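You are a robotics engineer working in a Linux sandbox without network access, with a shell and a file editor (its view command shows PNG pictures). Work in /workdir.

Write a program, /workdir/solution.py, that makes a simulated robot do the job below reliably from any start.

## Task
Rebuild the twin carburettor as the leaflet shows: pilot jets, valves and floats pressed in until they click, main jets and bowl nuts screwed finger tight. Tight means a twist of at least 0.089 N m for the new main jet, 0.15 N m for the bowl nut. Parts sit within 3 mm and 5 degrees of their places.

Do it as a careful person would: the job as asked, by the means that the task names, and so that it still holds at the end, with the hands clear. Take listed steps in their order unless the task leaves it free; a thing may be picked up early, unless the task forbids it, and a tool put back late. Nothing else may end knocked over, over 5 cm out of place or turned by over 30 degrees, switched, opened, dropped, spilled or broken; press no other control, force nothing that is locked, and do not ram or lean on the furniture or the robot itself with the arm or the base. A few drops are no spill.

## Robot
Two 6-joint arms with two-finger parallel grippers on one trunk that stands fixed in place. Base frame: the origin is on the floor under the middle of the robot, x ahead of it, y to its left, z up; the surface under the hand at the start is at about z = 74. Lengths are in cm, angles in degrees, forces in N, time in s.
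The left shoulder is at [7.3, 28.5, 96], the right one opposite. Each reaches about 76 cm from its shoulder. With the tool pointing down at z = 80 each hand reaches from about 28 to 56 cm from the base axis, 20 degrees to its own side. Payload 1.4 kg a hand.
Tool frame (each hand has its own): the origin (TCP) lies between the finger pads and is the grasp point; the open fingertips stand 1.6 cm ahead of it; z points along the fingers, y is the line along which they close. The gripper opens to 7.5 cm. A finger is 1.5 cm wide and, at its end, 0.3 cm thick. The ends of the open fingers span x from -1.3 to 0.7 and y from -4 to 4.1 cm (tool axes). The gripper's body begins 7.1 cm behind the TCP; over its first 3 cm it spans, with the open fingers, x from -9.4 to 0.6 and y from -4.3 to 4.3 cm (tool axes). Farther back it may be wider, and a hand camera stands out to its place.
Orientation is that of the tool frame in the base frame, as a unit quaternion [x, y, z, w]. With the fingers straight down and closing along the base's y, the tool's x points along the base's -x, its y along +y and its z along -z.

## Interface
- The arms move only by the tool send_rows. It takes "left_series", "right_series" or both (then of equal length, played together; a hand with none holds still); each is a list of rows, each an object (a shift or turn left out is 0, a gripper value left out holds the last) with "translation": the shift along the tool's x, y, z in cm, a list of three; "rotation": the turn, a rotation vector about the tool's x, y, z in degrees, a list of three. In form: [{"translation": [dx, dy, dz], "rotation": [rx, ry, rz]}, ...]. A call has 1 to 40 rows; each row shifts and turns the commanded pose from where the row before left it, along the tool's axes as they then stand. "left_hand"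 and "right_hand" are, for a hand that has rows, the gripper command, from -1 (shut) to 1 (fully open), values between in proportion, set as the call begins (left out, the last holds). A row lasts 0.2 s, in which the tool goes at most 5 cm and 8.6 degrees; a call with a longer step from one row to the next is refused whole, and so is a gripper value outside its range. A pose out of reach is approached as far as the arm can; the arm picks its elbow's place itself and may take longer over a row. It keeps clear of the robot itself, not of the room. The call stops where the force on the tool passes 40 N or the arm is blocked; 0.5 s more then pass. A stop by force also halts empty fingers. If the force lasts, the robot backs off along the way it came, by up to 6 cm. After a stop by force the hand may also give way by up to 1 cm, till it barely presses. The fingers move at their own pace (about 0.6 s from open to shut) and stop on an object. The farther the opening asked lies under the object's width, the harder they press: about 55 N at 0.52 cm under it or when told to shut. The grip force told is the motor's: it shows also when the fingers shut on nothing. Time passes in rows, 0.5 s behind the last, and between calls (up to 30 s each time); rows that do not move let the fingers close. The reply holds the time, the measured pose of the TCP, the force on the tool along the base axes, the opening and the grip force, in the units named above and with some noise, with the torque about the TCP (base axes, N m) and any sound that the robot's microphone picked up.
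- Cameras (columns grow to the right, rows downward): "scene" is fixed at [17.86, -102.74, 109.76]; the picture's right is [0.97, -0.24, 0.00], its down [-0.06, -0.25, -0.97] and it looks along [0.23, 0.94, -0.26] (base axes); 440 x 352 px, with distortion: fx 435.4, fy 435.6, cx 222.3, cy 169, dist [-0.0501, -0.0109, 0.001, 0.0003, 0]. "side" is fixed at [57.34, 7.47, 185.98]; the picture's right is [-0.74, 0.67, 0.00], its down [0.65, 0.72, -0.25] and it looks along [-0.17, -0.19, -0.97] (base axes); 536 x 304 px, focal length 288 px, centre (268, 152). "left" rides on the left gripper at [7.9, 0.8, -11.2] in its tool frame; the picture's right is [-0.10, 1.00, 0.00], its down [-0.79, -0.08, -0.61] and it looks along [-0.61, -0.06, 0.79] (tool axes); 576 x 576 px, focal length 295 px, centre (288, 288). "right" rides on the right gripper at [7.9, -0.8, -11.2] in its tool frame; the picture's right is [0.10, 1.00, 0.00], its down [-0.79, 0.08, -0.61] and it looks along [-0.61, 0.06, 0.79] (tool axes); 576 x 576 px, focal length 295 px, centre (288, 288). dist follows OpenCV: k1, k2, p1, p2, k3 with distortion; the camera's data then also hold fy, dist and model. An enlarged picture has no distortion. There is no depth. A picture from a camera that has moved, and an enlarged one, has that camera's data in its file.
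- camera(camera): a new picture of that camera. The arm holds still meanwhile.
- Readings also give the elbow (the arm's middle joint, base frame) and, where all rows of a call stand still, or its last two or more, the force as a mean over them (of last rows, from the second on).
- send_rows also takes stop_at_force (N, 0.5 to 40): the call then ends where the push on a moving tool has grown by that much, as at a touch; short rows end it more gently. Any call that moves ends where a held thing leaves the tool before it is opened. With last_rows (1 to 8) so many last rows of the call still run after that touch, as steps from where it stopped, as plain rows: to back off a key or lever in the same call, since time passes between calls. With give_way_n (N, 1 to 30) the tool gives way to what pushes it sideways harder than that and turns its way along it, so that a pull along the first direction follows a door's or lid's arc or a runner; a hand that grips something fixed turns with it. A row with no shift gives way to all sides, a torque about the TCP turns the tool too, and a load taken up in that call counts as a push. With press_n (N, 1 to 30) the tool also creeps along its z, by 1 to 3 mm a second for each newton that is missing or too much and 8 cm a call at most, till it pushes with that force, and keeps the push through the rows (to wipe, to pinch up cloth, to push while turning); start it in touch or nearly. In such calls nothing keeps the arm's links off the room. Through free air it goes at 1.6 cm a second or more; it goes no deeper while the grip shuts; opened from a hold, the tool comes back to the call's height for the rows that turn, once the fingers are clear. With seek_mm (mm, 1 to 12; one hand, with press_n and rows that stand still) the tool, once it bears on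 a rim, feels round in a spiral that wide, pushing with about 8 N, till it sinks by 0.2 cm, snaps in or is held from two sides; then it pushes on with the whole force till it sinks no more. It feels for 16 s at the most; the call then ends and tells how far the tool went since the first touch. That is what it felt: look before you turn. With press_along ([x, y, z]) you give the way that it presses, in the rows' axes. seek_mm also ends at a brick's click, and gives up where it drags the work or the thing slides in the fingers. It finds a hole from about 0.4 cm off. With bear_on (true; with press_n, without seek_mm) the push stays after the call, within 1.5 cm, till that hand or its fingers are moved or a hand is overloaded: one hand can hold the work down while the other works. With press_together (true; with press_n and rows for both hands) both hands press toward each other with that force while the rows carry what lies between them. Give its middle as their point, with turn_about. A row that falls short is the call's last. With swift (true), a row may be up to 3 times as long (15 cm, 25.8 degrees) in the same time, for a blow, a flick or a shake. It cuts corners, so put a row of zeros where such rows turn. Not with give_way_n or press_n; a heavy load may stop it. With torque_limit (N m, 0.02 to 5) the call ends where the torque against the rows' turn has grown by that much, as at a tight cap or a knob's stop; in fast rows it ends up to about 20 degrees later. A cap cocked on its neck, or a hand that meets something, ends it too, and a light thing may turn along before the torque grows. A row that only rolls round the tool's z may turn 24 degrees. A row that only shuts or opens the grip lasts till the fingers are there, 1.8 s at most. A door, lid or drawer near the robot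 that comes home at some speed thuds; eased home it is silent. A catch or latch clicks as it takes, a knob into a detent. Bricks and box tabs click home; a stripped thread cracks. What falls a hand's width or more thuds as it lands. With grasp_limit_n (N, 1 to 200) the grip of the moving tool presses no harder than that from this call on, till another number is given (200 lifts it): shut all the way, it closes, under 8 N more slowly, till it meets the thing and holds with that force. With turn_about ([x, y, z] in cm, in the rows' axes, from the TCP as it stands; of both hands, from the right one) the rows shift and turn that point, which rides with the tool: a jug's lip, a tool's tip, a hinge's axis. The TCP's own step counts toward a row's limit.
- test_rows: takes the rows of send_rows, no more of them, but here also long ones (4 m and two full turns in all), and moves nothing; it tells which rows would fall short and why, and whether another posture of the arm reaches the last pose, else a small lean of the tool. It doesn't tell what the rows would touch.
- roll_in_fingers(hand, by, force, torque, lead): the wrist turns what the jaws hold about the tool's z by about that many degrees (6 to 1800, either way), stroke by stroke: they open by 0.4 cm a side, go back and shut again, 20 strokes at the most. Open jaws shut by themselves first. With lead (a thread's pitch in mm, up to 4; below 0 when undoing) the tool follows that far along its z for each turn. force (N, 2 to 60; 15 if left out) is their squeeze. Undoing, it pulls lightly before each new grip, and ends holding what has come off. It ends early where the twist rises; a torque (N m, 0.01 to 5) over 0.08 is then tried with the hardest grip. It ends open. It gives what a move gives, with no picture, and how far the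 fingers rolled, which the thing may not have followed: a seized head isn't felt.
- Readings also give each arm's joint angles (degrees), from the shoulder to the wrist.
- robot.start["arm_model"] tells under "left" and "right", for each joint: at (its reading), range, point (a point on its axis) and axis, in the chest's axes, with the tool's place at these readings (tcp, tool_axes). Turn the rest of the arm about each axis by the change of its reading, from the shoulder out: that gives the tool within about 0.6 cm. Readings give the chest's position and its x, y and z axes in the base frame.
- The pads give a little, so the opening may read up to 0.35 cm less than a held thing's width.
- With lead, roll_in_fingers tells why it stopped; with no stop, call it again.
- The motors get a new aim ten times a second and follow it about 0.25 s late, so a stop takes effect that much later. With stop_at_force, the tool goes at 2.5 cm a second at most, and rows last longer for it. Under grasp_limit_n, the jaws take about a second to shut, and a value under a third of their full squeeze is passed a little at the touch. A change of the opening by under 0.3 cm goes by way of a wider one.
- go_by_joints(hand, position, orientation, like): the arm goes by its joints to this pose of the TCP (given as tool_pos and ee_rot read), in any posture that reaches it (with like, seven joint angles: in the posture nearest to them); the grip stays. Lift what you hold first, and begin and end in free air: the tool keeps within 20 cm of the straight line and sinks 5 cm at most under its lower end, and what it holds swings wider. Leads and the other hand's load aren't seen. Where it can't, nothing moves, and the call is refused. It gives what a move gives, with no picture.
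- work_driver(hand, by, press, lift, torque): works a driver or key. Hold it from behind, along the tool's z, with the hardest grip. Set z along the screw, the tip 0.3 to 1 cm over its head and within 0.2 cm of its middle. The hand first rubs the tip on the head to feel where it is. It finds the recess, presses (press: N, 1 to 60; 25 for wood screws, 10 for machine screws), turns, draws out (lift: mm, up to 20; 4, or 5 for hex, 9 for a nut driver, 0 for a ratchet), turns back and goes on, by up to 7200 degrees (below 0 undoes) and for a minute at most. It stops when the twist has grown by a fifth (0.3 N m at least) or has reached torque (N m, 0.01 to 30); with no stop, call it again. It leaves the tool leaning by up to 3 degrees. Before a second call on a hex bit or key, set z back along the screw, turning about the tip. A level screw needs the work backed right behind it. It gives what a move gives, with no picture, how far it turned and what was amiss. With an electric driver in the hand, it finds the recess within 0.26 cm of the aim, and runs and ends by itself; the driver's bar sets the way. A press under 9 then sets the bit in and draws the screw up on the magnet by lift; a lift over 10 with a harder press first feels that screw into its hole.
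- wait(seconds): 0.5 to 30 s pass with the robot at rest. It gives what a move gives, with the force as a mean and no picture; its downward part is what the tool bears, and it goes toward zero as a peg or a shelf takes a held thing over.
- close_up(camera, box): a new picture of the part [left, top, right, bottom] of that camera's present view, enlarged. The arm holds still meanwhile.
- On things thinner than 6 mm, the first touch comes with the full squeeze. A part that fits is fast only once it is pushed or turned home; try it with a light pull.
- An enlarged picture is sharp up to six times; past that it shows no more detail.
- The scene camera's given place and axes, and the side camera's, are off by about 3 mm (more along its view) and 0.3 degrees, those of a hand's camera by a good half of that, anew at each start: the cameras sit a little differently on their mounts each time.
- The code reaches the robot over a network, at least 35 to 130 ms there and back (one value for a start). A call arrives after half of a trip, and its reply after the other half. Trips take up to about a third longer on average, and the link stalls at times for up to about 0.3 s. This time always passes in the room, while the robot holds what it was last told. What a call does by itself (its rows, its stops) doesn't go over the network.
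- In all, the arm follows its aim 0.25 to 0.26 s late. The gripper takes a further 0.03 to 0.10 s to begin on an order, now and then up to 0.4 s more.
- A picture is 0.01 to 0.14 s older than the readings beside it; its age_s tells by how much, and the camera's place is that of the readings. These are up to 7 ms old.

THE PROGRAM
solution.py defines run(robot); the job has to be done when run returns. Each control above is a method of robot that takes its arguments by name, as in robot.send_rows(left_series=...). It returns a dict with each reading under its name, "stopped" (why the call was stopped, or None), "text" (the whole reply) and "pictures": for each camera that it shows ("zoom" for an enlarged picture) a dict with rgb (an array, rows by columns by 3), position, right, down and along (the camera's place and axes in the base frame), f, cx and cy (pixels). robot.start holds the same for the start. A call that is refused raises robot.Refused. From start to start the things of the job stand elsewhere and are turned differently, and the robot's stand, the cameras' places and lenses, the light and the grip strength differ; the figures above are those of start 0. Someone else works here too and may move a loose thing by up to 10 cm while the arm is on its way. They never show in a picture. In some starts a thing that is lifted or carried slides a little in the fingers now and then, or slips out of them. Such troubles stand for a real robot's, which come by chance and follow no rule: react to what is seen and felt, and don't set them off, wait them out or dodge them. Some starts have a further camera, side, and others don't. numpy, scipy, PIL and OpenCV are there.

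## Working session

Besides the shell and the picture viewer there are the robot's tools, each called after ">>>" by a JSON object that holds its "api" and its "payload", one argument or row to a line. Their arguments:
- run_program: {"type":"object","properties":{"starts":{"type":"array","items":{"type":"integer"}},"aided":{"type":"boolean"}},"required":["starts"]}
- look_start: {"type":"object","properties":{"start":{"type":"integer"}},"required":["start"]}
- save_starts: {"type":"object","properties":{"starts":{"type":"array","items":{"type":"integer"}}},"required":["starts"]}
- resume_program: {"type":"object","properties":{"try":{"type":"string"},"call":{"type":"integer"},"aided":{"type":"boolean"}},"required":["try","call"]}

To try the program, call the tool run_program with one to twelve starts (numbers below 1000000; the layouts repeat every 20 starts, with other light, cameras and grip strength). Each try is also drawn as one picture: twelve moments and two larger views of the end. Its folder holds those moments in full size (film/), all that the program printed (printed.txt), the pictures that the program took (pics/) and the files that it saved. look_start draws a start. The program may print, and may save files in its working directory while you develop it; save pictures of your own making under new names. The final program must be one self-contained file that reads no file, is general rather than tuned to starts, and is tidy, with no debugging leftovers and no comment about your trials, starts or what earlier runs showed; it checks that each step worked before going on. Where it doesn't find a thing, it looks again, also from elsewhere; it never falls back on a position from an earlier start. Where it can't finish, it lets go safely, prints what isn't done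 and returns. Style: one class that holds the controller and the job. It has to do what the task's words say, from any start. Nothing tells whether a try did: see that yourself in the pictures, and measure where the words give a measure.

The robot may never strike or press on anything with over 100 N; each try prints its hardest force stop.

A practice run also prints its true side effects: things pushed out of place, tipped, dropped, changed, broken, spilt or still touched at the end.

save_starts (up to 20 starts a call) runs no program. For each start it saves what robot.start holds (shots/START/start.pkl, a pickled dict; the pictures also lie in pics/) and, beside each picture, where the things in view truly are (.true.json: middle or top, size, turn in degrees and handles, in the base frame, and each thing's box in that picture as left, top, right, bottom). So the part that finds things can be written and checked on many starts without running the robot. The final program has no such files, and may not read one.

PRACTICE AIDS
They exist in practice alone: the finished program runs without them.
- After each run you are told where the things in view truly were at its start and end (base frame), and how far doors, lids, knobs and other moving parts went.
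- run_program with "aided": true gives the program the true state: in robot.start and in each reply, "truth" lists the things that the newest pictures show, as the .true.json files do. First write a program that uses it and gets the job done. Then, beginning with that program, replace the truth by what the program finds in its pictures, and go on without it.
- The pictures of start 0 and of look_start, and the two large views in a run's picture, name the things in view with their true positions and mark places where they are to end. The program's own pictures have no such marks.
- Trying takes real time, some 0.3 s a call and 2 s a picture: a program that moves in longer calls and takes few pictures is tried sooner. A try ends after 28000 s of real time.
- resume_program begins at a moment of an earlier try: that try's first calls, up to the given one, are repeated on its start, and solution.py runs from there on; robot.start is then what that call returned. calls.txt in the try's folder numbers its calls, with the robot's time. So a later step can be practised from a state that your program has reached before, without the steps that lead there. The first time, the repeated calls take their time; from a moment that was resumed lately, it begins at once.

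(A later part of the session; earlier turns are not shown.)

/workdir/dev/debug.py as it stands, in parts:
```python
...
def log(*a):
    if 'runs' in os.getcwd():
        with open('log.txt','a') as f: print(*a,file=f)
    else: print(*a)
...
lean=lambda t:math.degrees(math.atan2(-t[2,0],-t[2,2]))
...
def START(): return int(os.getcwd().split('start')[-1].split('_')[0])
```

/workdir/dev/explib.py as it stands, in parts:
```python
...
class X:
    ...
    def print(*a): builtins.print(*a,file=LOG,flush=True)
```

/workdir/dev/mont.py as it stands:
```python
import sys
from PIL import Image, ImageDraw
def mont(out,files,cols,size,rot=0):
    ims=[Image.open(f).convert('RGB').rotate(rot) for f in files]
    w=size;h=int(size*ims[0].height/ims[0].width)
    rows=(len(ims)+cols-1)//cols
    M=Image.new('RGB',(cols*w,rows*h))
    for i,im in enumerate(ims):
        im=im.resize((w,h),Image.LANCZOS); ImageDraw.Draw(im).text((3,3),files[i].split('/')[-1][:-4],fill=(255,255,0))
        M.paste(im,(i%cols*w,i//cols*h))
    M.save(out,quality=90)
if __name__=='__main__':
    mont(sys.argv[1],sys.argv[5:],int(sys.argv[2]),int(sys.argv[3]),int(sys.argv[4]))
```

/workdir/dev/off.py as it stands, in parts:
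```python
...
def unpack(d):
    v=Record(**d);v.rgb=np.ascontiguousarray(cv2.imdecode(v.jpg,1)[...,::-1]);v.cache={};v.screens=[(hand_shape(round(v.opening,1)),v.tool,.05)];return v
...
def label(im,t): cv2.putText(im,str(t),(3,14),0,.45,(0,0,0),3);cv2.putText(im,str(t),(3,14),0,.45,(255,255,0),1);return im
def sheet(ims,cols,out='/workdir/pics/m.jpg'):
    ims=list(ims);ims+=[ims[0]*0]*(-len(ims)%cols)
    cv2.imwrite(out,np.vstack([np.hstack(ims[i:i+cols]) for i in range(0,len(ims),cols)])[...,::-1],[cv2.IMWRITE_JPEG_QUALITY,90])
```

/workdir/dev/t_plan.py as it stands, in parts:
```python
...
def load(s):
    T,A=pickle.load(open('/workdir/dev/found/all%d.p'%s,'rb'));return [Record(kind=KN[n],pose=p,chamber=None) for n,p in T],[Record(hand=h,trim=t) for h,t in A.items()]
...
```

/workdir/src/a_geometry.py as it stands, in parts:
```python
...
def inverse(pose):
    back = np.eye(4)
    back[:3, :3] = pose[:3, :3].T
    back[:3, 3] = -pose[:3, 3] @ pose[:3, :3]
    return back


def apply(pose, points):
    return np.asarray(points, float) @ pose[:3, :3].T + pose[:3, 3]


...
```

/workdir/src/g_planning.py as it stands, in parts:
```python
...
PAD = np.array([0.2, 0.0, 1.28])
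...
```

>>> {"api": "run_program", "payload": {
  "starts": [5,13,7],
  "aided": true
}}

```text
start 5: the program ran to its end; ended at 3162 s after 1403 calls; force stops 1, the hardest at 41 N; side effects: cb board1 tipped; cb board1 on the floor; cb main1 on the floor; cb valve1 on the floor; cb float1 on the floor; cb gasket1 on the floor; picture: runs/022_start5/film.png
truly, at the start (base frame, cm): twin carburettor middle [47.5, -9.8, 80.2], turned -83.0 degrees; emulsion tube middle [31.7, 26.6, 75.6], turned -132.0 degrees; bowl gasket middle [47.8, 9.0, 75.9], turned -90.0 degrees; carburettor bowl middle [51.8, 24.1, 76.4], turned -179.0 degrees; emulsion tube middle [37.4, -13.7, 75.6], turned 171.0 degrees; bowl gasket middle [48.8, -40.6, 75.9], turned -94.0 degrees; carburettor bowl middle [50.5, -27.7, 76.5], turned 100.0 degrees; new main jet middle [32.2, 16.2, 77.5], turned -90.0 degrees; new pilot jet middle [38.8, 27.9, 75.1], turned 147.0 degrees; float valve middle [36.6, -3.3, 74.9], turned -7.0 degrees; carburettor float middle [38.1, 19.0, 76.0], turned -90.0 degrees; bowl nut middle [31.3, -12.9, 75.9], turned 104.0 degrees; new main jet middle [33.6, -32.4, 77.5], turned -94.0 degrees; new pilot jet middle [26.4, -33.3, 75.1], turned 152.0 degrees; float valve middle [38.3, -50.9, 74.9], turned -17.0 degrees; carburettor float middle [39.6, -30.0, 76.0], turned -94.0 degrees
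truly, at the end (base frame, cm): twin carburettor middle [26.9, -25.5, 80.1], turned -145.0 degrees; emulsion tube middle [31.3, -22.4, 85.7], turned -88.0 degrees; bowl gasket middle [47.8, 9.0, 75.9], turned -90.0 degrees; carburettor bowl middle [51.8, 24.1, 76.4], turned -179.0 degrees; emulsion tube middle [22.3, -28.6, 85.4], turned 42.0 degrees; bowl gasket middle [-8.8, -59.3, 0.1], turned -59.0 degrees; carburettor bowl middle [-50.3, -101.4, 1.7], turned -34.0 degrees; new main jet middle [32.2, 16.2, 77.5], turned -90.0 degrees; new pilot jet middle [30.3, -20.8, 85.3], turned 105.0 degrees; float valve middle [32.3, -23.7, 85.0], turned -58.0 degrees; carburettor float middle [38.1, 19.0, 76.0], turned -90.0 degrees; bowl nut middle [30.6, -11.9, 75.9], turned 112.0 degrees; new main jet middle [-25.3, -59.7, 0.5], turned 24.0 degrees; carburettor float middle [-12.1, -58.3, 1.3], turned -66.0 degrees; bowl nut middle [27.9, -13.9, 75.9], turned 81.0 degrees; fallen leaf middle [37.0, 53.0, 74.2], turned 153.0 degrees
Setback: the float valve is not where it was
Setback: stopped in row 7 (right hand): the force on the tool passed its limit at 41 N (the readings are from after the stop); the commanded pose is now the measured one
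Setback: no float valve is to be seen
Setback: no float valve is to be seen
Setback: no float valve is to be seen
Setback: no float valve is to be seen
Setback: no float valve is to be seen
Setback: no float valve is to be seen
Not done: right float valve, left main jet, right main jet, left float, right float, left gasket, right gasket, left bowl, right bowl, left bowl nut, right bowl nut

start 13: the program ran to its end; ended at 2463 s after 1378 calls; force stops 2, the hardest at 42 N; side effects: cotton waste was pushed out of place; picture: runs/022_start13/film.png
truly, at the start (base frame, cm): twin carburettor middle [42.2, -0.8, 80.2], turned -88.0 degrees; emulsion tube middle [29.6, 22.8, 76.4], turned 140.0 degrees; bowl gasket middle [42.8, 19.0, 75.9], turned -90.0 degrees; carburettor bowl middle [43.6, 35.1, 76.4], turned -167.0 degrees; emulsion tube middle [27.9, -40.3, 75.6], turned -113.0 degrees; bowl gasket middle [41.1, -30.3, 75.9], turned -85.0 degrees; carburettor bowl middle [40.2, -20.3, 76.5], turned -85.0 degrees; new main jet middle [27.2, 26.2, 77.5], turned -90.0 degrees; new pilot jet middle [24.7, 12.4, 75.1], turned -112.0 degrees; float valve middle [36.5, 34.9, 74.9], turned -167.0 degrees; carburettor float middle [26.7, 40.4, 75.2], turned -96.0 degrees; bowl nut middle [27.6, 6.4, 75.9], turned -72.0 degrees; new main jet middle [25.0, -24.5, 77.5], turned -85.0 degrees; new pilot jet middle [35.5, -39.1, 75.1], turned 143.0 degrees; float valve middle [30.7, -29.6, 75.7], turned -83.0 degrees; carburettor float middle [25.7, -0.1, 75.2], turned 107.0 degrees
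truly, at the end (base frame, cm): twin carburettor middle [43.1, -8.9, 80.2], turned -76.0 degrees; emulsion tube middle [41.7, -3.6, 85.7], turned 164.0 degrees; bowl gasket middle [41.8, -3.6, 84.9], turned -77.0 degrees; carburettor bowl middle [41.7, -3.7, 86.7], turned 104.0 degrees; bowl gasket middle [44.3, -14.2, 84.9], turned -76.0 degrees; carburettor bowl middle [61.2, -24.8, 77.3], turned -156.0 degrees; new main jet middle [41.7, -3.6, 87.4], turned -81.0 degrees; new pilot jet middle [40.0, -4.0, 85.3], turned -95.0 degrees; float valve middle [43.4, -3.2, 84.9], turned -148.0 degrees; carburettor float middle [42.0, -3.6, 85.2], turned -76.0 degrees; bowl nut middle [41.7, -3.6, 87.9], turned 7.0 degrees; carburettor float middle [44.6, -14.2, 85.2], turned -74.0 degrees; bowl nut middle [26.6, -7.2, 75.9], turned -114.0 degrees; fallen leaf middle [25.5, 54.2, 74.2], turned -125.0 degrees; carburettor parts board middle [34.2, -30.9, 75.7], turned -95.0 degrees; carburettor parts board middle [37.0, 24.0, 75.7], turned -90.0 degrees
Setback: the float valve is not where it was
Setback: the fingers missed the bowl nut
Setback: the fingers missed the bowl nut
Setback: stopped in row 1 (left hand): the force on the tool passed its limit at 40 N (the readings are from after the stop); the commanded pose is now the measured one
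Setback: the bowl nut is not seen on its thread
Setback: no hand has room to turn the bowl nut
Setback: no hand has room to turn the bowl nut
Setback: no bowl nut can be brought to its seat
Setback: stopped in row 7 (left hand): the force on the tool passed its limit at 42 N (the readings are from after the stop); the commanded pose is now the measured one
Not done: left bowl nut, right bowl nut

start 7: the program ran to its end; ended at 2662 s after 1426 calls; force stops 5, the hardest at 52 N; side effects: none; picture: runs/022_start7/film.png
truly, at the start (base frame, cm): twin carburettor middle [41.0, -6.0, 80.2], turned -90.0 degrees; emulsion tube middle [32.2, 10.4, 76.4], turned -70.0 degrees; bowl gasket middle [42.8, 14.0, 75.9], turned -90.0 degrees; carburettor bowl middle [33.0, 30.5, 76.3], turned 82.0 degrees; emulsion tube middle [35.5, -25.1, 76.4], turned -136.0 degrees; bowl gasket middle [42.8, -36.0, 75.9], turned -90.0 degrees; carburettor bowl middle [46.5, -24.7, 76.5], turned 149.0 degrees; new main jet middle [27.2, 21.2, 77.5], turned -90.0 degrees; new pilot jet middle [46.2, 7.3, 75.1], turned -138.0 degrees; float valve middle [22.9, 20.3, 74.9], turned 72.0 degrees; carburettor float middle [27.4, 5.1, 75.2], turned -168.0 degrees; bowl nut middle [34.4, 19.1, 76.7], turned -107.0 degrees; new main jet middle [27.2, -28.8, 77.5], turned -90.0 degrees; new pilot jet middle [42.0, -42.1, 75.1], turned 106.0 degrees; float valve middle [22.4, -29.2, 74.9], turned 61.0 degrees; carburettor float middle [38.5, -49.5, 75.2], turned 135.0 degrees
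truly, at the end (base frame, cm): twin carburettor middle [30.1, 3.3, 80.2], turned -121.0 degrees; emulsion tube middle [32.9, 8.0, 85.7], turned -91.0 degrees; bowl gasket middle [32.9, 8.1, 84.9], turned -121.0 degrees; carburettor bowl middle [32.9, 8.1, 86.7], turned 59.0 degrees; emulsion tube middle [27.2, -1.4, 85.7], turned 151.0 degrees; bowl gasket middle [27.3, -1.5, 84.9], turned -121.0 degrees; carburettor bowl middle [27.4, 1.6, 86.7], turned 22.0 degrees; new main jet middle [32.9, 8.1, 87.4], turned 115.0 degrees; new pilot jet middle [31.3, 9.0, 85.3], turned 78.0 degrees; float valve middle [34.3, 7.2, 84.8], turned 93.0 degrees; carburettor float middle [33.1, 7.9, 85.2], turned -121.0 degrees; bowl nut middle [32.9, 8.1, 87.7], turned -144.0 degrees; carburettor float middle [27.5, -1.5, 85.2], turned -121.0 degrees; bowl nut middle [21.3, 2.6, 75.9], turned 128.0 degrees; fallen leaf middle [25.5, 49.2, 74.2], turned -125.0 degrees; carburettor parts board middle [37.0, -31.0, 75.7], turned -90.0 degrees
Setback: the bowl nut does not sit in its place
Setback: no bowl nut can be brought to its seat
Setback: stopped in row 27 (right hand): the force on the tool passed its limit at 40 N (the readings are from after the stop); the commanded pose is now the measured one
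Setback: stopped in row 28 (right hand): the force on the tool passed its limit at 52 N (the readings are from after the stop); the commanded pose is now the measured one
Setback: stopped in row 28 (right hand): the force on the tool passed its limit at 40 N (the readings are from after the stop); the commanded pose is now the measured one
Setback: no bowl nut can be brought to its seat
Setback: stopped in row 29 (right hand): the force on the tool passed its limit at 45 N (the readings are from after the stop); the commanded pose is now the measured one
solution.py:310: RuntimeWarning: overflow encountered in cast
  at_eye = (shape.planes @ np.r_[eye, 1].astype(np.float32) - np.float32(margin))[solid]
solution.py:310: RuntimeWarning: invalid value encountered in matmul
  at_eye = (shape.planes @ np.r_[eye, 1].astype(np.float32) - np.float32(margin))[solid]
Setback: stopped in row 23 (left hand): the force on the tool passed its limit at 40 N (the readings are from after the stop); the commanded pose is now the measured one
Not done: left bowl nut, right bowl nut
```

```bash
cd /workdir; for s in 5 13 7; do echo "--- $s"; grep -E "SETBACK|DONE|CRASH|END|FOUND" runs/022_start$s/log.txt | cut -c1-130 | sed 's/\[(\[.*//' ; done
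```

```text
--- 5
54 t98 FOUND [] []
160 t255 DONE emulsion tube 0 cpu 27 
194 t302 DONE emulsion tube 1 cpu 29 
227 t345 DONE pilot jet 0 cpu 32 
258 t386 DONE pilot jet 1 cpu 33 
290 t432 DONE float valve 0 cpu 40 
291 t435 SETBACK the float valve is not where it was
348 t550 FOUND ['parts board', 'bowl nut', 'bowl', 'gasket', 'float', 'main jet', 'float valve'] [[33.0, 16.5, 77.9], [57.0, 35.4,
360 t611 SETBACK stopped in row 7 (right hand): the force on the tool passed its limit at 41 N (the readings are from after the st
416 t707 FOUND ['parts board', 'bowl', 'gasket', 'float', 'main jet', 'float valve'] [[57.0, 35.4, 74.6], [28.5, -20.1, 74.6], [59
490 t901 SETBACK no float valve is to be seen
546 t995 FOUND ['parts board', 'bowl', 'gasket', 'float', 'main jet', 'float valve'] [[59.7, 36.3, 74.6], [57.0, 35.4, 74.6], [39.
642 t1277 SETBACK no float valve is to be seen
697 t1372 FOUND ['parts board', 'bowl', 'gasket', 'float', 'main jet', 'float valve'] [[55.8, 71.7, 74.6], [57.0, 35.4, 74.6], [59
802 t1635 SETBACK no float valve is to be seen
857 t1731 FOUND ['parts board', 'bowl', 'gasket', 'float', 'main jet', 'float valve'] [[57.0, 35.4, 74.6], [59.4, -60.9, 74.6], [5
990 t2109 SETBACK no float valve is to be seen
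1045 t2202 FOUND ['parts board', 'bowl', 'gasket', 'float', 'main jet', 'float valve'] [[57.0, 35.4, 74.6], [59.7, 36.3, 74.6], [7
1191 t2616 SETBACK no float valve is to be seen
1246 t2713 FOUND ['parts board', 'bowl', 'gasket', 'float', 'main jet', 'float valve'] [[55.8, 71.7, 74.6], [55.2, 70.2, 74.6], [6
1400 t3154 SETBACK no float valve is to be seen
1403 t3162 END 5 cpu 301.38 mem 247
--- 13
54 t101 FOUND [] []
85 t160 DONE emulsion tube 0 cpu 25 
123 t204 DONE emulsion tube 1 cpu 26 
151 t246 DONE pilot jet 0 cpu 31 
196 t300 DONE pilot jet 1 cpu 32 
225 t347 DONE float valve 0 cpu 37 
228 t356 SETBACK the float valve is not where it was
285 t457 FOUND [] []
312 t511 DONE float valve 1 cpu 59 
427 t701 DONE main jet 0 cpu 64 
545 t885 DONE main jet 1 cpu 68 
579 t926 DONE float 0 cpu 69 
639 t1009 DONE float 1 cpu 70 
672 t1049 DONE gasket 0 cpu 71 
703 t1088 DONE gasket 1 cpu 72 
738 t1132 DONE bowl 0 cpu 72 
776 t1177 DONE bowl 1 cpu 73 
829 t1260 SETBACK the fingers missed the bowl nut
885 t1359 FOUND [] []
907 t1400 SETBACK the fingers missed the bowl nut
962 t1499 FOUND [] []
987 t1545 SETBACK stopped in row 1 (left hand): the force on the tool passed its limit at 40 N (the readings are from after the st
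1040 t1642 FOUND [] []
1042 t1655 SETBACK the bowl nut is not seen on its thread
1097 t1756 FOUND ['float', 'float valve', 'pilot jet', 'emulsion tube'] [[58.8, -46.8, 75.4], [52.2, -53.1, 74.6], [70.8, 30.3, 74
1133 t1870 SETBACK no hand has room to turn the bowl nut
1188 t1968 FOUND ['bowl', 'gasket', 'float', 'float valve', 'pilot jet', 'emulsion tube'] [[53.1, -52.8, 74.6], [66.0, -17.7, 74.6
1224 t2088 SETBACK no hand has room to turn the bowl nut
1279 t2186 FOUND ['bowl nut', 'bowl', 'gasket', 'float', 'main jet', 'float valve', 'pilot jet', 'emulsion tube'] [[59.7, -47.4, 7
1316 t2309 SETBACK no bowl nut can be brought to its seat
1372 t2416 FOUND ['bowl nut', 'bowl', 'gasket', 'float', 'main jet', 'float valve', 'pilot jet', 'emulsion tube'] [[38.7, -4.8, 75
1375 t2454 SETBACK stopped in row 7 (left hand): the force on the tool passed its limit at 42 N (the readings are from after the s
1378 t2463 END 14 cpu 279.57 mem 418
--- 7
54 t102 FOUND [] []
88 t165 DONE emulsion tube 0 cpu 26 
117 t199 DONE emulsion tube 1 cpu 27 
152 t249 DONE pilot jet 0 cpu 32 
183 t289 DONE pilot jet 1 cpu 33 
215 t341 DONE float valve 0 cpu 39 
244 t381 DONE float valve 1 cpu 40 
368 t583 DONE main jet 0 cpu 46 
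491 t776 DONE main jet 1 cpu 49 
520 t816 DONE float 0 cpu 50 
554 t862 DONE float 1 cpu 51 
585 t902 DONE gasket 0 cpu 52 
621 t945 DONE gasket 1 cpu 53 
656 t989 DONE bowl 0 cpu 53 
716 t1060 DONE bowl 1 cpu 54 
849 t1276 SETBACK the bowl nut does not sit in its place
904 t1375 FOUND ['gasket', 'float', 'float valve', 'pilot jet', 'emulsion tube'] [[50.7, 40.2, 74.6], [69.0, 25.5, 74.6], [53.1, 4
939 t1480 SETBACK no bowl nut can be brought to its seat
995 t1584 FOUND ['bowl', 'gasket', 'float', 'main jet', 'float valve', 'pilot jet', 'emulsion tube'] [[50.7, 40.2, 74.6], [34.5, -
1005 t1642 SETBACK stopped in row 27 (right hand): the force on the tool passed its limit at 40 N (the readings are from after the
1060 t1741 FOUND ['bowl', 'gasket', 'float', 'main jet', 'float valve', 'pilot jet', 'emulsion tube'] [[70.5, -24.6, 74.6], [58.8,
1091 t1850 SETBACK stopped in row 28 (right hand): the force on the tool passed its limit at 52 N (the readings are from after the
1146 t1952 FOUND ['bowl', 'gasket', 'float', 'main jet', 'float valve', 'pilot jet', 'emulsion tube'] [[52.2, -58.2, 74.6], [59.1,
1173 t2048 SETBACK stopped in row 28 (right hand): the force on the tool passed its limit at 40 N (the readings are from after the
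1228 t2148 FOUND ['bowl', 'gasket', 'float', 'main jet', 'float valve', 'pilot jet', 'emulsion tube'] [[26.7, -28.5, 77.9], [55.8,
1262 t2263 SETBACK no bowl nut can be brought to its seat
1317 t2366 FOUND ['bowl', 'gasket', 'float', 'main jet', 'float valve', 'pilot jet', 'emulsion tube'] [[50.7, 40.2, 74.6], [52.2, 
1339 t2446 SETBACK stopped in row 29 (right hand): the force on the tool passed its limit at 45 N (the readings are from after the
1394 t2545 FOUND ['bowl', 'gasket', 'float', 'main jet', 'float valve', 'pilot jet', 'emulsion tube'] [[52.5, 41.1, 74.6], [50.7, 
1423 t2654 SETBACK stopped in row 23 (left hand): the force on the tool passed its limit at 40 N (the readings are from after the 
1426 t2662 END 14 cpu 411.99 mem 327
```

View /workdir/runs/022_start5/film.png

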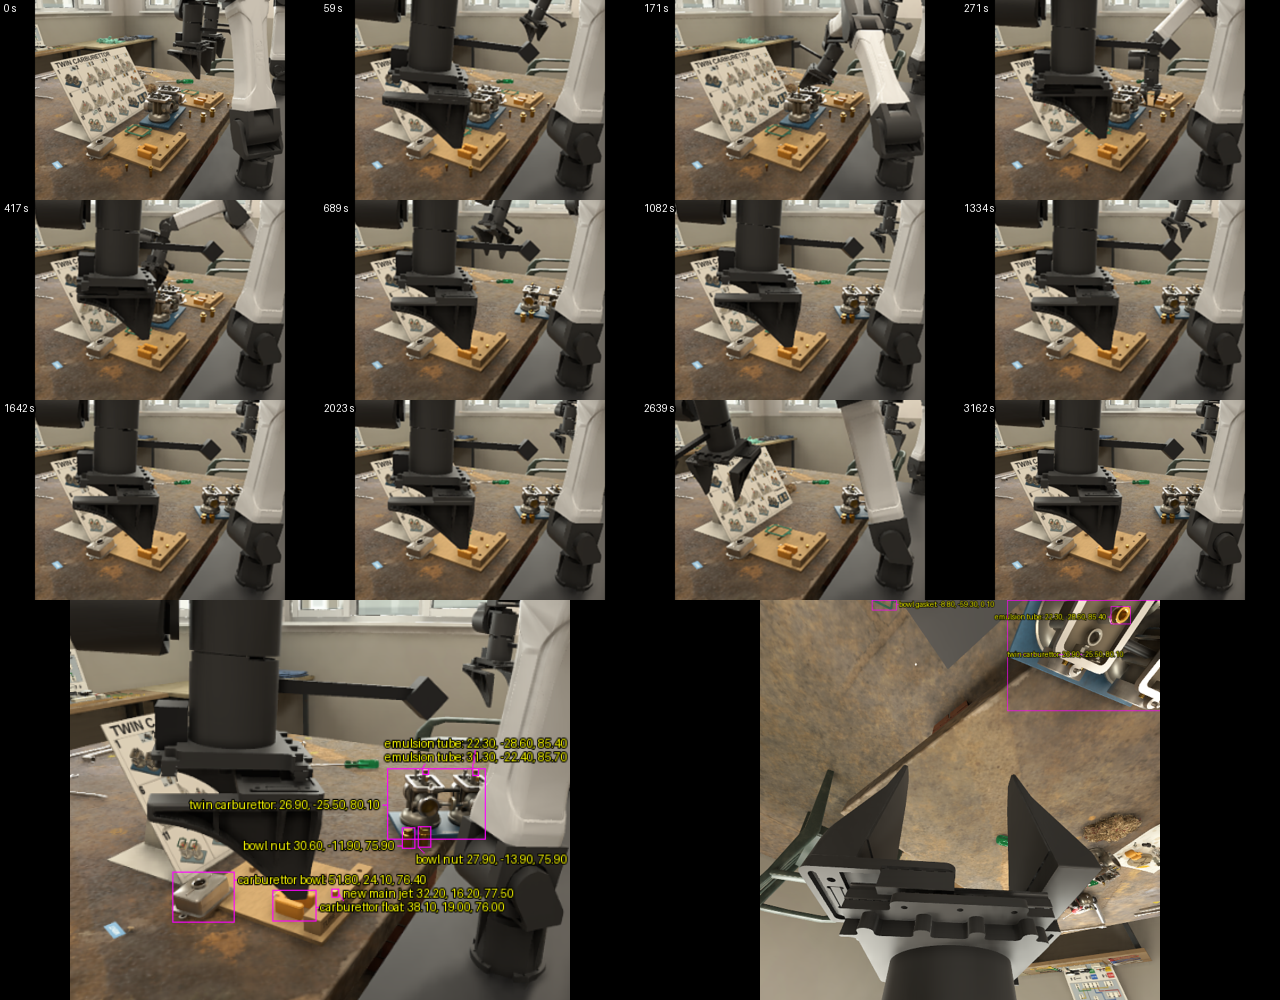

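```bash
cd /workdir && cat > dev/lg <<'EOF'
#!/bin/bash
# dev/lg RUN START FROM TO
awk -v a=$3 -v b=$4 '{n=($1=="#")?$2:$1; if(n+0>=a && n+0<=b) print}' /workdir/runs/$1_start$2/log.txt | sed 's/  */ /g;s/\b0\././g' | cut -c1-${5:-170}
EOF
chmod +x dev/lg; dev/lg 022 5 258 295; sed -n 285,296p runs/022_start5/calls.txt | cut -c1-200
```

```text
258 t386 locate [ .06 .14 -.07] [.2 .3 . ] share .87 len 8.7
258 t386 SEATED? True [ -.01 .01 . -.05 -.09 149.65]
258 t386 DONE pilot jet 1 cpu 33 [([45.0, -4.5, 85.3], 0), ([46.3, -15.5, 85.3], 0)]
258 t386 ===== float valve 0 0
258 t386 PLAN [37.6 -3.1 74.8] up 1.00 [r 30/.75>30/.01 c10 @[49.5 -3.8 84. ]]
260 t396 locate [.08 .02 .01] [ .2 . -. ] share .71 len 18.1
265 t400 locate [-.03 .05 .01] [ .1 -. -. ] share .67 len 18.5
271 t405 shut .86 39.3 [-.03 -. 1.35]
272 t407 bring 4.33 -.0 [ 26. 47. -25. 52. 26. -57.]
274 t412 held [-. -.03 .12] [ .2 -.6 . ] share .65 len 14.4
275 t412 carb [ .06 -.05 -.01] [ . . -.1] share .77 len 144.8
278 t414 carb [-.03 .01 -.02] [-. . -.] share .78 len 91.8
280 t416 hover [.02 .01] h .94 tilt .2 F [-1.8, -.7, -.6] Tz .01 op .86
281 t417 lower 0 [ .16 -.04] h .94 tilt .3 F [2.0, 1.0, 1.9] Tz -.01 op .86
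282 t419 lower 1.7 [ .04 -.02] h .81 tilt .3 F [1.6, -.9, 2.2] Tz -.03 op .86
283 t422 press 4 [-.03 .09] h .38 tilt .2 F [-.91, -.7, 5.96] Tz .01 op .86
284 t424 press 7 [-.1 .1] h .23 tilt .2 F [-.3, -.7, 9.54] Tz .0 op .86
 # 285 send_rows None ['heard: snap']
285 t426 press 10 [-.15 .09] h -.12 tilt .3 F [.27, -.69, 10.47] Tz -.03 op .86
289 t432 carb [ .09 -.15 .12] [ .1 .1 -.2] share .77 len 116.4
290 t432 locate [ .17 -.26 .14] [-1. -.2 . ] share .68 len 9.2
290 t432 SEATED? True [ .11 .01 .02 .15 -1.68 169.81]
290 t432 DONE float valve 0 cpu 40 [([48.5, -4.1, 84.9], 2), ([38.3, -50.9, 74.9], 0)]
290 t432 ===== float valve 1 0
290 t432 PLAN [ 39.5 -50.6 74.8] up 1.00 [r 10/.97>10/.08 c6 @[ 51. -14.9 84.1]]
291 t435 locate NO VIEW
291 t435 SETBACK the float valve is not where it was
293 t439 ===== float valve 1 1
 # 294 send_rows None ['heard: thud, thud']
285 426.0 s send_rows
286 428.2 s send_rows
287 429.4 s send_rows
288 432.0 s send_rows
289 432.0 s close_up
290 432.2 s close_up
291 435.1 s send_rows
292 437.5 s send_rows
293 438.6 s send_rows
294 443.2 s send_rows
295 444.5 s send_rows
296 446.2 s send_rows
```

```bash
cd /workdir && rm -f pics/m.jpg; cat > dev/pv.py <<'EOF'
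# pv.py RUN START n n n ... : full pictures with the tool pose
exec(open('/workdir/dev/off.py').read())
ims=[]
for a in sys.argv[2:]:
    s,ns=a.split(':')
    for n in ns.split(','):
        f=glob.glob('/workdir/runs/%s_start%s/v/%04d_*.p'%(sys.argv[1],s,int(n)))[0];d=pickle.load(open(f,'rb'));v=unpack(d[0]);C=[t for t in d[3] if t['kind']=='carburettor'][0]['pose']
        print(s,n,v.hand,'pad',apply(v.tool,PAD).round(2),'in carb',apply(inverse(C)@v.tool,PAD).round(2),'op',v.opening,'lean %.0f'%lean(v.tool),'q',np.degrees(v.joints).round())
        ims.append(label(np.ascontiguousarray(cv2.resize(v.rgb,(380,380),interpolation=cv2.INTER_AREA)[::-1,::-1]),s+' '+os.path.basename(f)))
sheet(ims,min(4,len(ims)))
EOF
dev/lg 022 13 215 229; python dev/pv.py 022 5:278,289 13:224,228
```

```text
215 t332 hover [-. -.03] h .95 tilt .1 F [.6, -1.0, .7] Tz .03 op .84
216 t333 lower 0 [-.02 -.03] h .75 tilt .1 F [1.2, -.1, .7] Tz -.02 op .84
217 t336 press 4 [-.03 -.01] h .43 tilt .2 F [.19, .0, 6.21] Tz -.01 op .84
218 t338 press 7 [-.05 -.01] h .21 tilt .1 F [-.7, -.08, 7.22] Tz .0 op .84
219 t340 press 10 [-.05 .02] h .09 tilt .3 F [-.96, .07, 10.04] Tz .03 op .84
 # 220 send_rows None ['heard: snap']
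220 t342 press 13 [-.08 -. ] h -.30 tilt .4 F [-.44, -.21, 12.2] Tz -.06 op .84
224 t347 carb [-.06 -.05 .06] [ . -.1 -.1] share .62 len 160.8
225 t347 locate [-.11 -.06 .22] [ .6 -.1 -. ] share .67 len 10.6
225 t347 SEATED? True [-.04 -.08 .09 .7 .65 60.04]
225 t347 DONE float valve 0 cpu 37 [([43.7, 4.7, 84.9], 2), ([30.7, -29.6, 75.7], 0)]
225 t347 ===== float valve 1 0
225 t347 PLAN [ 30.3 -29.5 75.6] up 1.00 [r 10/.36>10/.07 c6 @[43.6 -5.9 84.2]]
228 t356 locate [ .72 -1.29 .04] [-. -. -.] share .13 len 15.4
228 t356 SETBACK the float valve is not where it was
5 278 right pad [49.67 -3.82 86.55] in carb [-5.47  1.75 12.56] op 0.86 lean 30 q [ 26.  47. -28.  58.  27. -60.]
5 289 right pad [49.66 -4.02 85.47] in carb [-5.26  1.74 11.49] op 1.01 lean 28 q [ 26.  49. -29.  59.  26. -60.]
13 224 left pad [43.12  5.24 88.26] in carb [-5.57  1.68 14.16] op 1.04 lean 9 q [-34.  42. -25.  61.   2. -12.]
13 228 right pad [ 30.27 -29.6   78.79] in carb [ 28.6  -12.69   4.66] op 2.4 lean 10 q [-3. 10. 48. 25. -5. 47.]
```

View /workdir/pics/m.jpg

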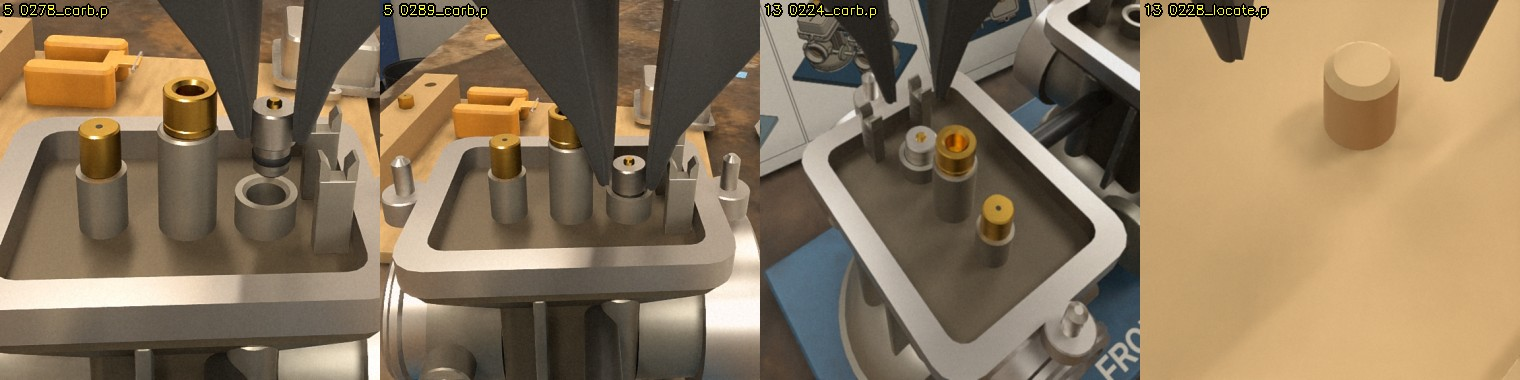

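```bash
cd /workdir && dev/lg 022 13 760 830; echo; dev/lg 022 7 670 716;  dev/lg 022 7 815 850
```

```text
762 t1161 hover [ .13 -.01] h 1.73 tilt .2 F [.5, .7, -.2] Tz -.01 op 5.56
763 t1163 lower 0 [-.07 -.05] h 1.06 tilt .1 F [.5, .0, -1.3] Tz .03 op 5.56
764 t1164 lower 0 [-.05 -.03] h .76 tilt .1 F [-.5, -.5, -.9] Tz .0 op 5.56
765 t1166 lower 0 [-.06 -.03] h .49 tilt .1 F [.0, .2, -.3] Tz -.02 op 5.56
766 t1167 lower 0 [ .01 -.05] h .33 tilt .2 F [-3.5, -1.4, .3] Tz -.01 op 5.56
767 t1168 press 0 [-.01 .02] h .32 tilt .1 F [-.71, -.55, 3.02] Tz -.07 op 5.56
768 t1171 press 3 [-.03 -.04] h .15 tilt .5 F [-2.35, -1.64, 4.67] Tz -.04 op 5.56
772 t1175 carb [-.04 .02 -.02] [. .1 . ] share .48 len 206.6
773 t1175 locate [.01 .05 .04] [-.8 .1 .2] share .56 len 110.5
773 t1175 SEATED? True [ .01 .03 .3 -.15 2.47 -179.82]
775 t1177 carb [-.02 -.04 .05] [ .2 -. . ] share .55 len 211.7
776 t1177 locate [ .03 . -.2 ] [.6 .2 . ] share .59 len 111.2
776 t1177 SEATED? True [ -.01 .06 .1 .08 1.33 -179.85]
776 t1177 DONE bowl 1 cpu 73 [([42.0, 4.7, 86.7], 0), ([42.5, -6.3, 86.7], 0)]
776 t1177 ===== bowl nut 0 0
776 t1177 PLAN [26.9 6.6 76. ] up 1.00 [l 10/1.50>10/.24 c4 @[41.3 5. 85.7]]
779 t1189 locate [ .09 -.1 .15] [-.3 .2 .7] share .74 len 37.3
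785 t1194 locate [ . -.05 -.01] [-.1 -. -.1] share .75 len 36.7
788 t1197 shut 1.6 31.6 [-.04 -. 3.42]
789 t1198 bring 2.0 .22 [-37. 38. -19. 65. -7. 50.]
791 t1202 held [ .02 -.07 .06] [ .3 -.1 .2] share .72 len 25.4
792 t1202 carb [.06 .08 .21] [-.6 -.2 -. ] share .50 len 242.0
795 t1204 carb [ .02 -.03 .09] [ .1 -.1 -.1] share .55 len 214.7
799 t1208 hover [-.1 -.11] h 2.78 tilt .3 F [1.2, -1.1, -.2] Tz .02 op 1.60
800 t1210 lower 0 [-.01 .05] h 2.18 tilt .0 F [.4, -.2, -.9] Tz .01 op 1.60
801 t1212 press 0 [-.1 . ] h .70 tilt .3 F [.91, -.49, 3.68] Tz -.01 op 1.60
802 t1215 press 3 [-.09 -.01] h .58 tilt .5 F [-1.03, .81, 6.46] Tz -.03 op 1.60
805 t1220 stroke 65 64.28 [-.13 -.05] h .61 tilt .2 F [-1.1, .9, 4.5] Tz .04 op 1.60
810 t1230 locate [ .11 .03 -.14] [ .4 -2. -1.1] share .63 len 13.3
813 t1232 locate [-.11 -.1 .01] [ 4.2 -3.5 .1] share .55 len 10.8
817 t1236 shut 1.6 53.2 [.24 . 3.34]
819 t1245 stroke 190 188.23 [ .07 -.09] h .45 tilt 1.7 F [-.1, -.3, 2.9] Tz .06 op 1.60
824 t1254 locate [ .08 .09 -.24] [-.4 -5.7 -.6] share .59 len 11.3
826 t1256 locate [-.11 -.03 .13] [ .6 -1.2 -.8] share .51 len 11.9
828 t1258 shut 2.36 53.3 [.03 .01 3.24]
829 t1260 SETBACK the fingers missed the bowl nut

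672 t1010 shut 5.56 29.0 [. .05 1.73]
673 t1012 bring 9.69 .38 [28. 29. -. 53. -4. 28.]
675 t1016 held [-.15 . -.07] [-1.1 -.9 -.3] share .46 len 104.0
676 t1016 carb [ .17 .02 -.08] [.1 .2 .6] share .60 len 223.4
681 t1021 carb [-.13 .05 -.04] [ .2 .1 -1.1] share .54 len 201.6
685 t1024 hover [-.08 -.05] h 1.73 tilt .1 F [1.3, -.2, -1.1] Tz .01 op 5.56
686 t1026 lower 0 [.03 .08] h 1.47 tilt .2 F [.9, .4, -1.1] Tz .01 op 5.56
687 t1027 lower 0 [.15 .09] h 1.33 tilt .7 F [.4, .2, 1.7] Tz -.03 op 5.56
688 t1029 lower 1.7 [.11 .1 ] h 1.29 tilt .6 F [.0, -.3, 4.5] Tz -.01 op 5.56
689 t1030 lower 3.4 [.09 .08] h 1.24 tilt .6 F [-1.1, -.6, 6.8] Tz -.02 op 5.56
691 t1032 held [-.02 -.02 .05] [ 1.1 .1 -. ] share .56 len 101.9
693 t1033 carb [.05 .04 . ] [ .1 -. .3] share .57 len 203.3
697 t1037 hover [-.05 .01] h 1.73 tilt .1 F [.2, -.9, -1.1] Tz .0 op 5.56
698 t1038 lower 0 [.01 .08] h 1.63 tilt .0 F [-.1, -.5, -1.7] Tz .01 op 5.56
699 t1040 lower 1.7 [.02 .08] h 1.26 tilt .4 F [-.9, .4, 2.4] Tz .0 op 5.56
700 t1041 lower 1.7 [.04 .07] h 1.23 tilt .5 F [-.7, -.1, 4.5] Tz .02 op 5.56
701 t1043 lower 3.4 [-. .1] h 1.20 tilt .5 F [-1.1, -.3, 6.3] Tz -.01 op 5.56
703 t1045 held [ . -. -.] [-.2 .3 -.1] share .57 len 104.0
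704 t1045 carb [ .11 -.03 .03] [-.3 . .8] share .59 len 203.3
706 t1047 hover [.01 .04] h 1.64 tilt .1 F [2.7, 1.0, -.3] Tz -.01 op 5.56
707 t1048 lower 0 [-.04 .05] h 1.32 tilt .1 F [-.3, -.3, 1.7] Tz -.02 op 5.56
708 t1050 lower 0 [. .02] h 1.30 tilt .1 F [.2, .4, 7.4] Tz -.01 op 5.56
709 t1052 lower 1.7 [-. -.07] h .35 tilt .2 F [-.4, .7, .6] Tz -.02 op 5.56
710 t1053 press 0 [ .06 -.04] h .07 tilt .4 F [-.33, .04, 2.66] Tz .0 op 5.56
711 t1055 press 3 [ .06 -.05] h -.03 tilt .4 F [-1.64, -.42, 5.19] Tz .0 op 5.56
715 t1060 carb [-.03 .01 .04] [ .1 -.1 -.1] share .56 len 205.0
716 t1060 locate [-.01 .01 .05] [-.3 .1 -.1] share .51 len 110.5
716 t1060 SEATED? True [ .06 .02 .08 -.13 1.19 -179.86]
716 t1060 DONE bowl 1 cpu 54 [([41.0, -.5, 86.7], 0), ([41.0, -11.5, 86.7], 0)]
716 t1060 ===== bowl nut 0 0
716 t1060 PLAN [33.9 19.4 76.7] up 1.00 [l 10/1.50>10/.24 c4 @[40.5 -.2 85.6]]
817 t1224 shut 1.6 46.9 [.05 .01 3.08]
819 t1232 stroke 180 179.76 [-.02 .14] h .38 tilt 1.4 F [.2, .9, 4.7] Tz .04 op 1.60
824 t1242 locate [ .12 -.09 -.03] [-.7 -4.3 -1.1] share .70 len 19.1
827 t1244 locate [ .01 .03 -.06] [-.1 -. .4] share .67 len 18.7
831 t1248 shut 1.58 47.3 [.07 .02 3.43]
 # 833 send_rows stopped in row 16 (left hand): the torque grew by the amount asked; the commanded pose is now the measured one ['stopped in row 16 (left hand): the torqu
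834 t1254 tighten 75.93 .06 1.58
835 t1255 tighten 78.93 .18 1.6
836 t1257 tighten 81.93 .31 1.6
837 t1258 tighten 84.93 .39 1.6
837 t1258 stroke 180 79.08 [ .35 -.04] h .31 tilt .3 F [-1.42, .47, 4.45] Tz .39 op 1.60
841 t1261 carb [-.04 -.03 .24] [ .2 .4 -.2] share .66 len 318.2
842 t1261 locate [-.15 .18 -.1 ] [.8 1.9 1.5] share .74 len 19.6
842 t1261 SEATED? True [ .22 .01 .5 -.1 1.45 36.22]
845 t1272 carb [ .26 -.18 .44] [-.1 .2 .2] share .58 len 208.1
846 t1272 locate [ .12 -.08 .18] [-1.2 -1. -. ] share .78 len 16.1
846 t1272 SEATED? True [ .51 -.14 1.12 -.92 -.14 36.06]
848 t1276 carb [-.1 .06 1.01] [-. -.1 -.2] share .61 len 158.1
849 t1276 locate [ . .35 -.21] [1.9 .9 .3] share .66 len 17.6
849 t1276 SEATED? True [ .88 -.04 1.54 .67 1.35 36.62]
849 t1276 SETBACK the bowl nut does not sit in its place
849 t1276 ===== bowl nut 0 1
```

```bash
cd /workdir && rm -f pics/m.jpg; cat > dev/ov <<'EOF'
#!/bin/bash
# dev/ov RUN START:n,n ... overlays
r=$1; shift; F=""
for a in "$@"; do s=${a%%:*}; for n in $(echo ${a#*:} | tr , ' '); do F="$F $(ls /workdir/runs/${r}_start$s/v/$(printf %04d $n)_*.jpg)"; done; done
rm -f /workdir/pics/m.jpg; python /workdir/dev/mont.py /workdir/pics/m.jpg 4 380 0 $F
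EOF
chmod +x dev/ov; dev/ov 022 13:792,810,824,826 7:675,841,845,848; dev/lg 022 7 717 816 | grep -E "carb|stroke|shut|press"
```

```text
730 t1081 shut 1.6 26.2 [.02 . 3.42]
734 t1087 carb [-.11 -.07 .06] [ . -.3 -.1] share .54 len 285.2
738 t1090 carb [-.07 -.04 .19] [-. -.3 -.1] share .58 len 255.4
744 t1099 press 0 [ .16 -.03] h .79 tilt 1.1 F [.57, -1.1, 4.1] Tz .04 op 1.60
745 t1101 press 3 [.17 .02] h .70 tilt .8 F [-.41, -.07, 8.11] Tz -.01 op 1.60
748 t1109 stroke 120 119.47 [-.24 .1 ] h .72 tilt 1.1 F [1.6, -1.3, 4.4] Tz .02 op 1.60
761 t1126 shut 1.58 47.8 [.15 .02 3.16]
763 t1135 stroke 180 179.19 [-.06 .2 ] h .56 tilt 1.6 F [.8, .6, 5.1] Tz .01 op 1.60
775 t1150 shut 1.6 46.8 [.06 .02 3.17]
777 t1159 stroke 185 184.3 [.02 .12] h .49 tilt 1.4 F [-1.9, 1.8, 2.7] Tz .03 op 1.60
789 t1175 shut 1.6 47.2 [.02 .01 3.14]
791 t1183 stroke 180 179.76 [-.06 .1 ] h .45 tilt 1.4 F [-1.5, 1.1, 5.5] Tz .04 op 1.60
803 t1199 shut 1.58 47.4 [.12 .03 3.34]
805 t1208 stroke 180 179.37 [-.06 .1 ] h .41 tilt 1.5 F [-1.5, 3.1, 5.2] Tz .04 op 1.60
```

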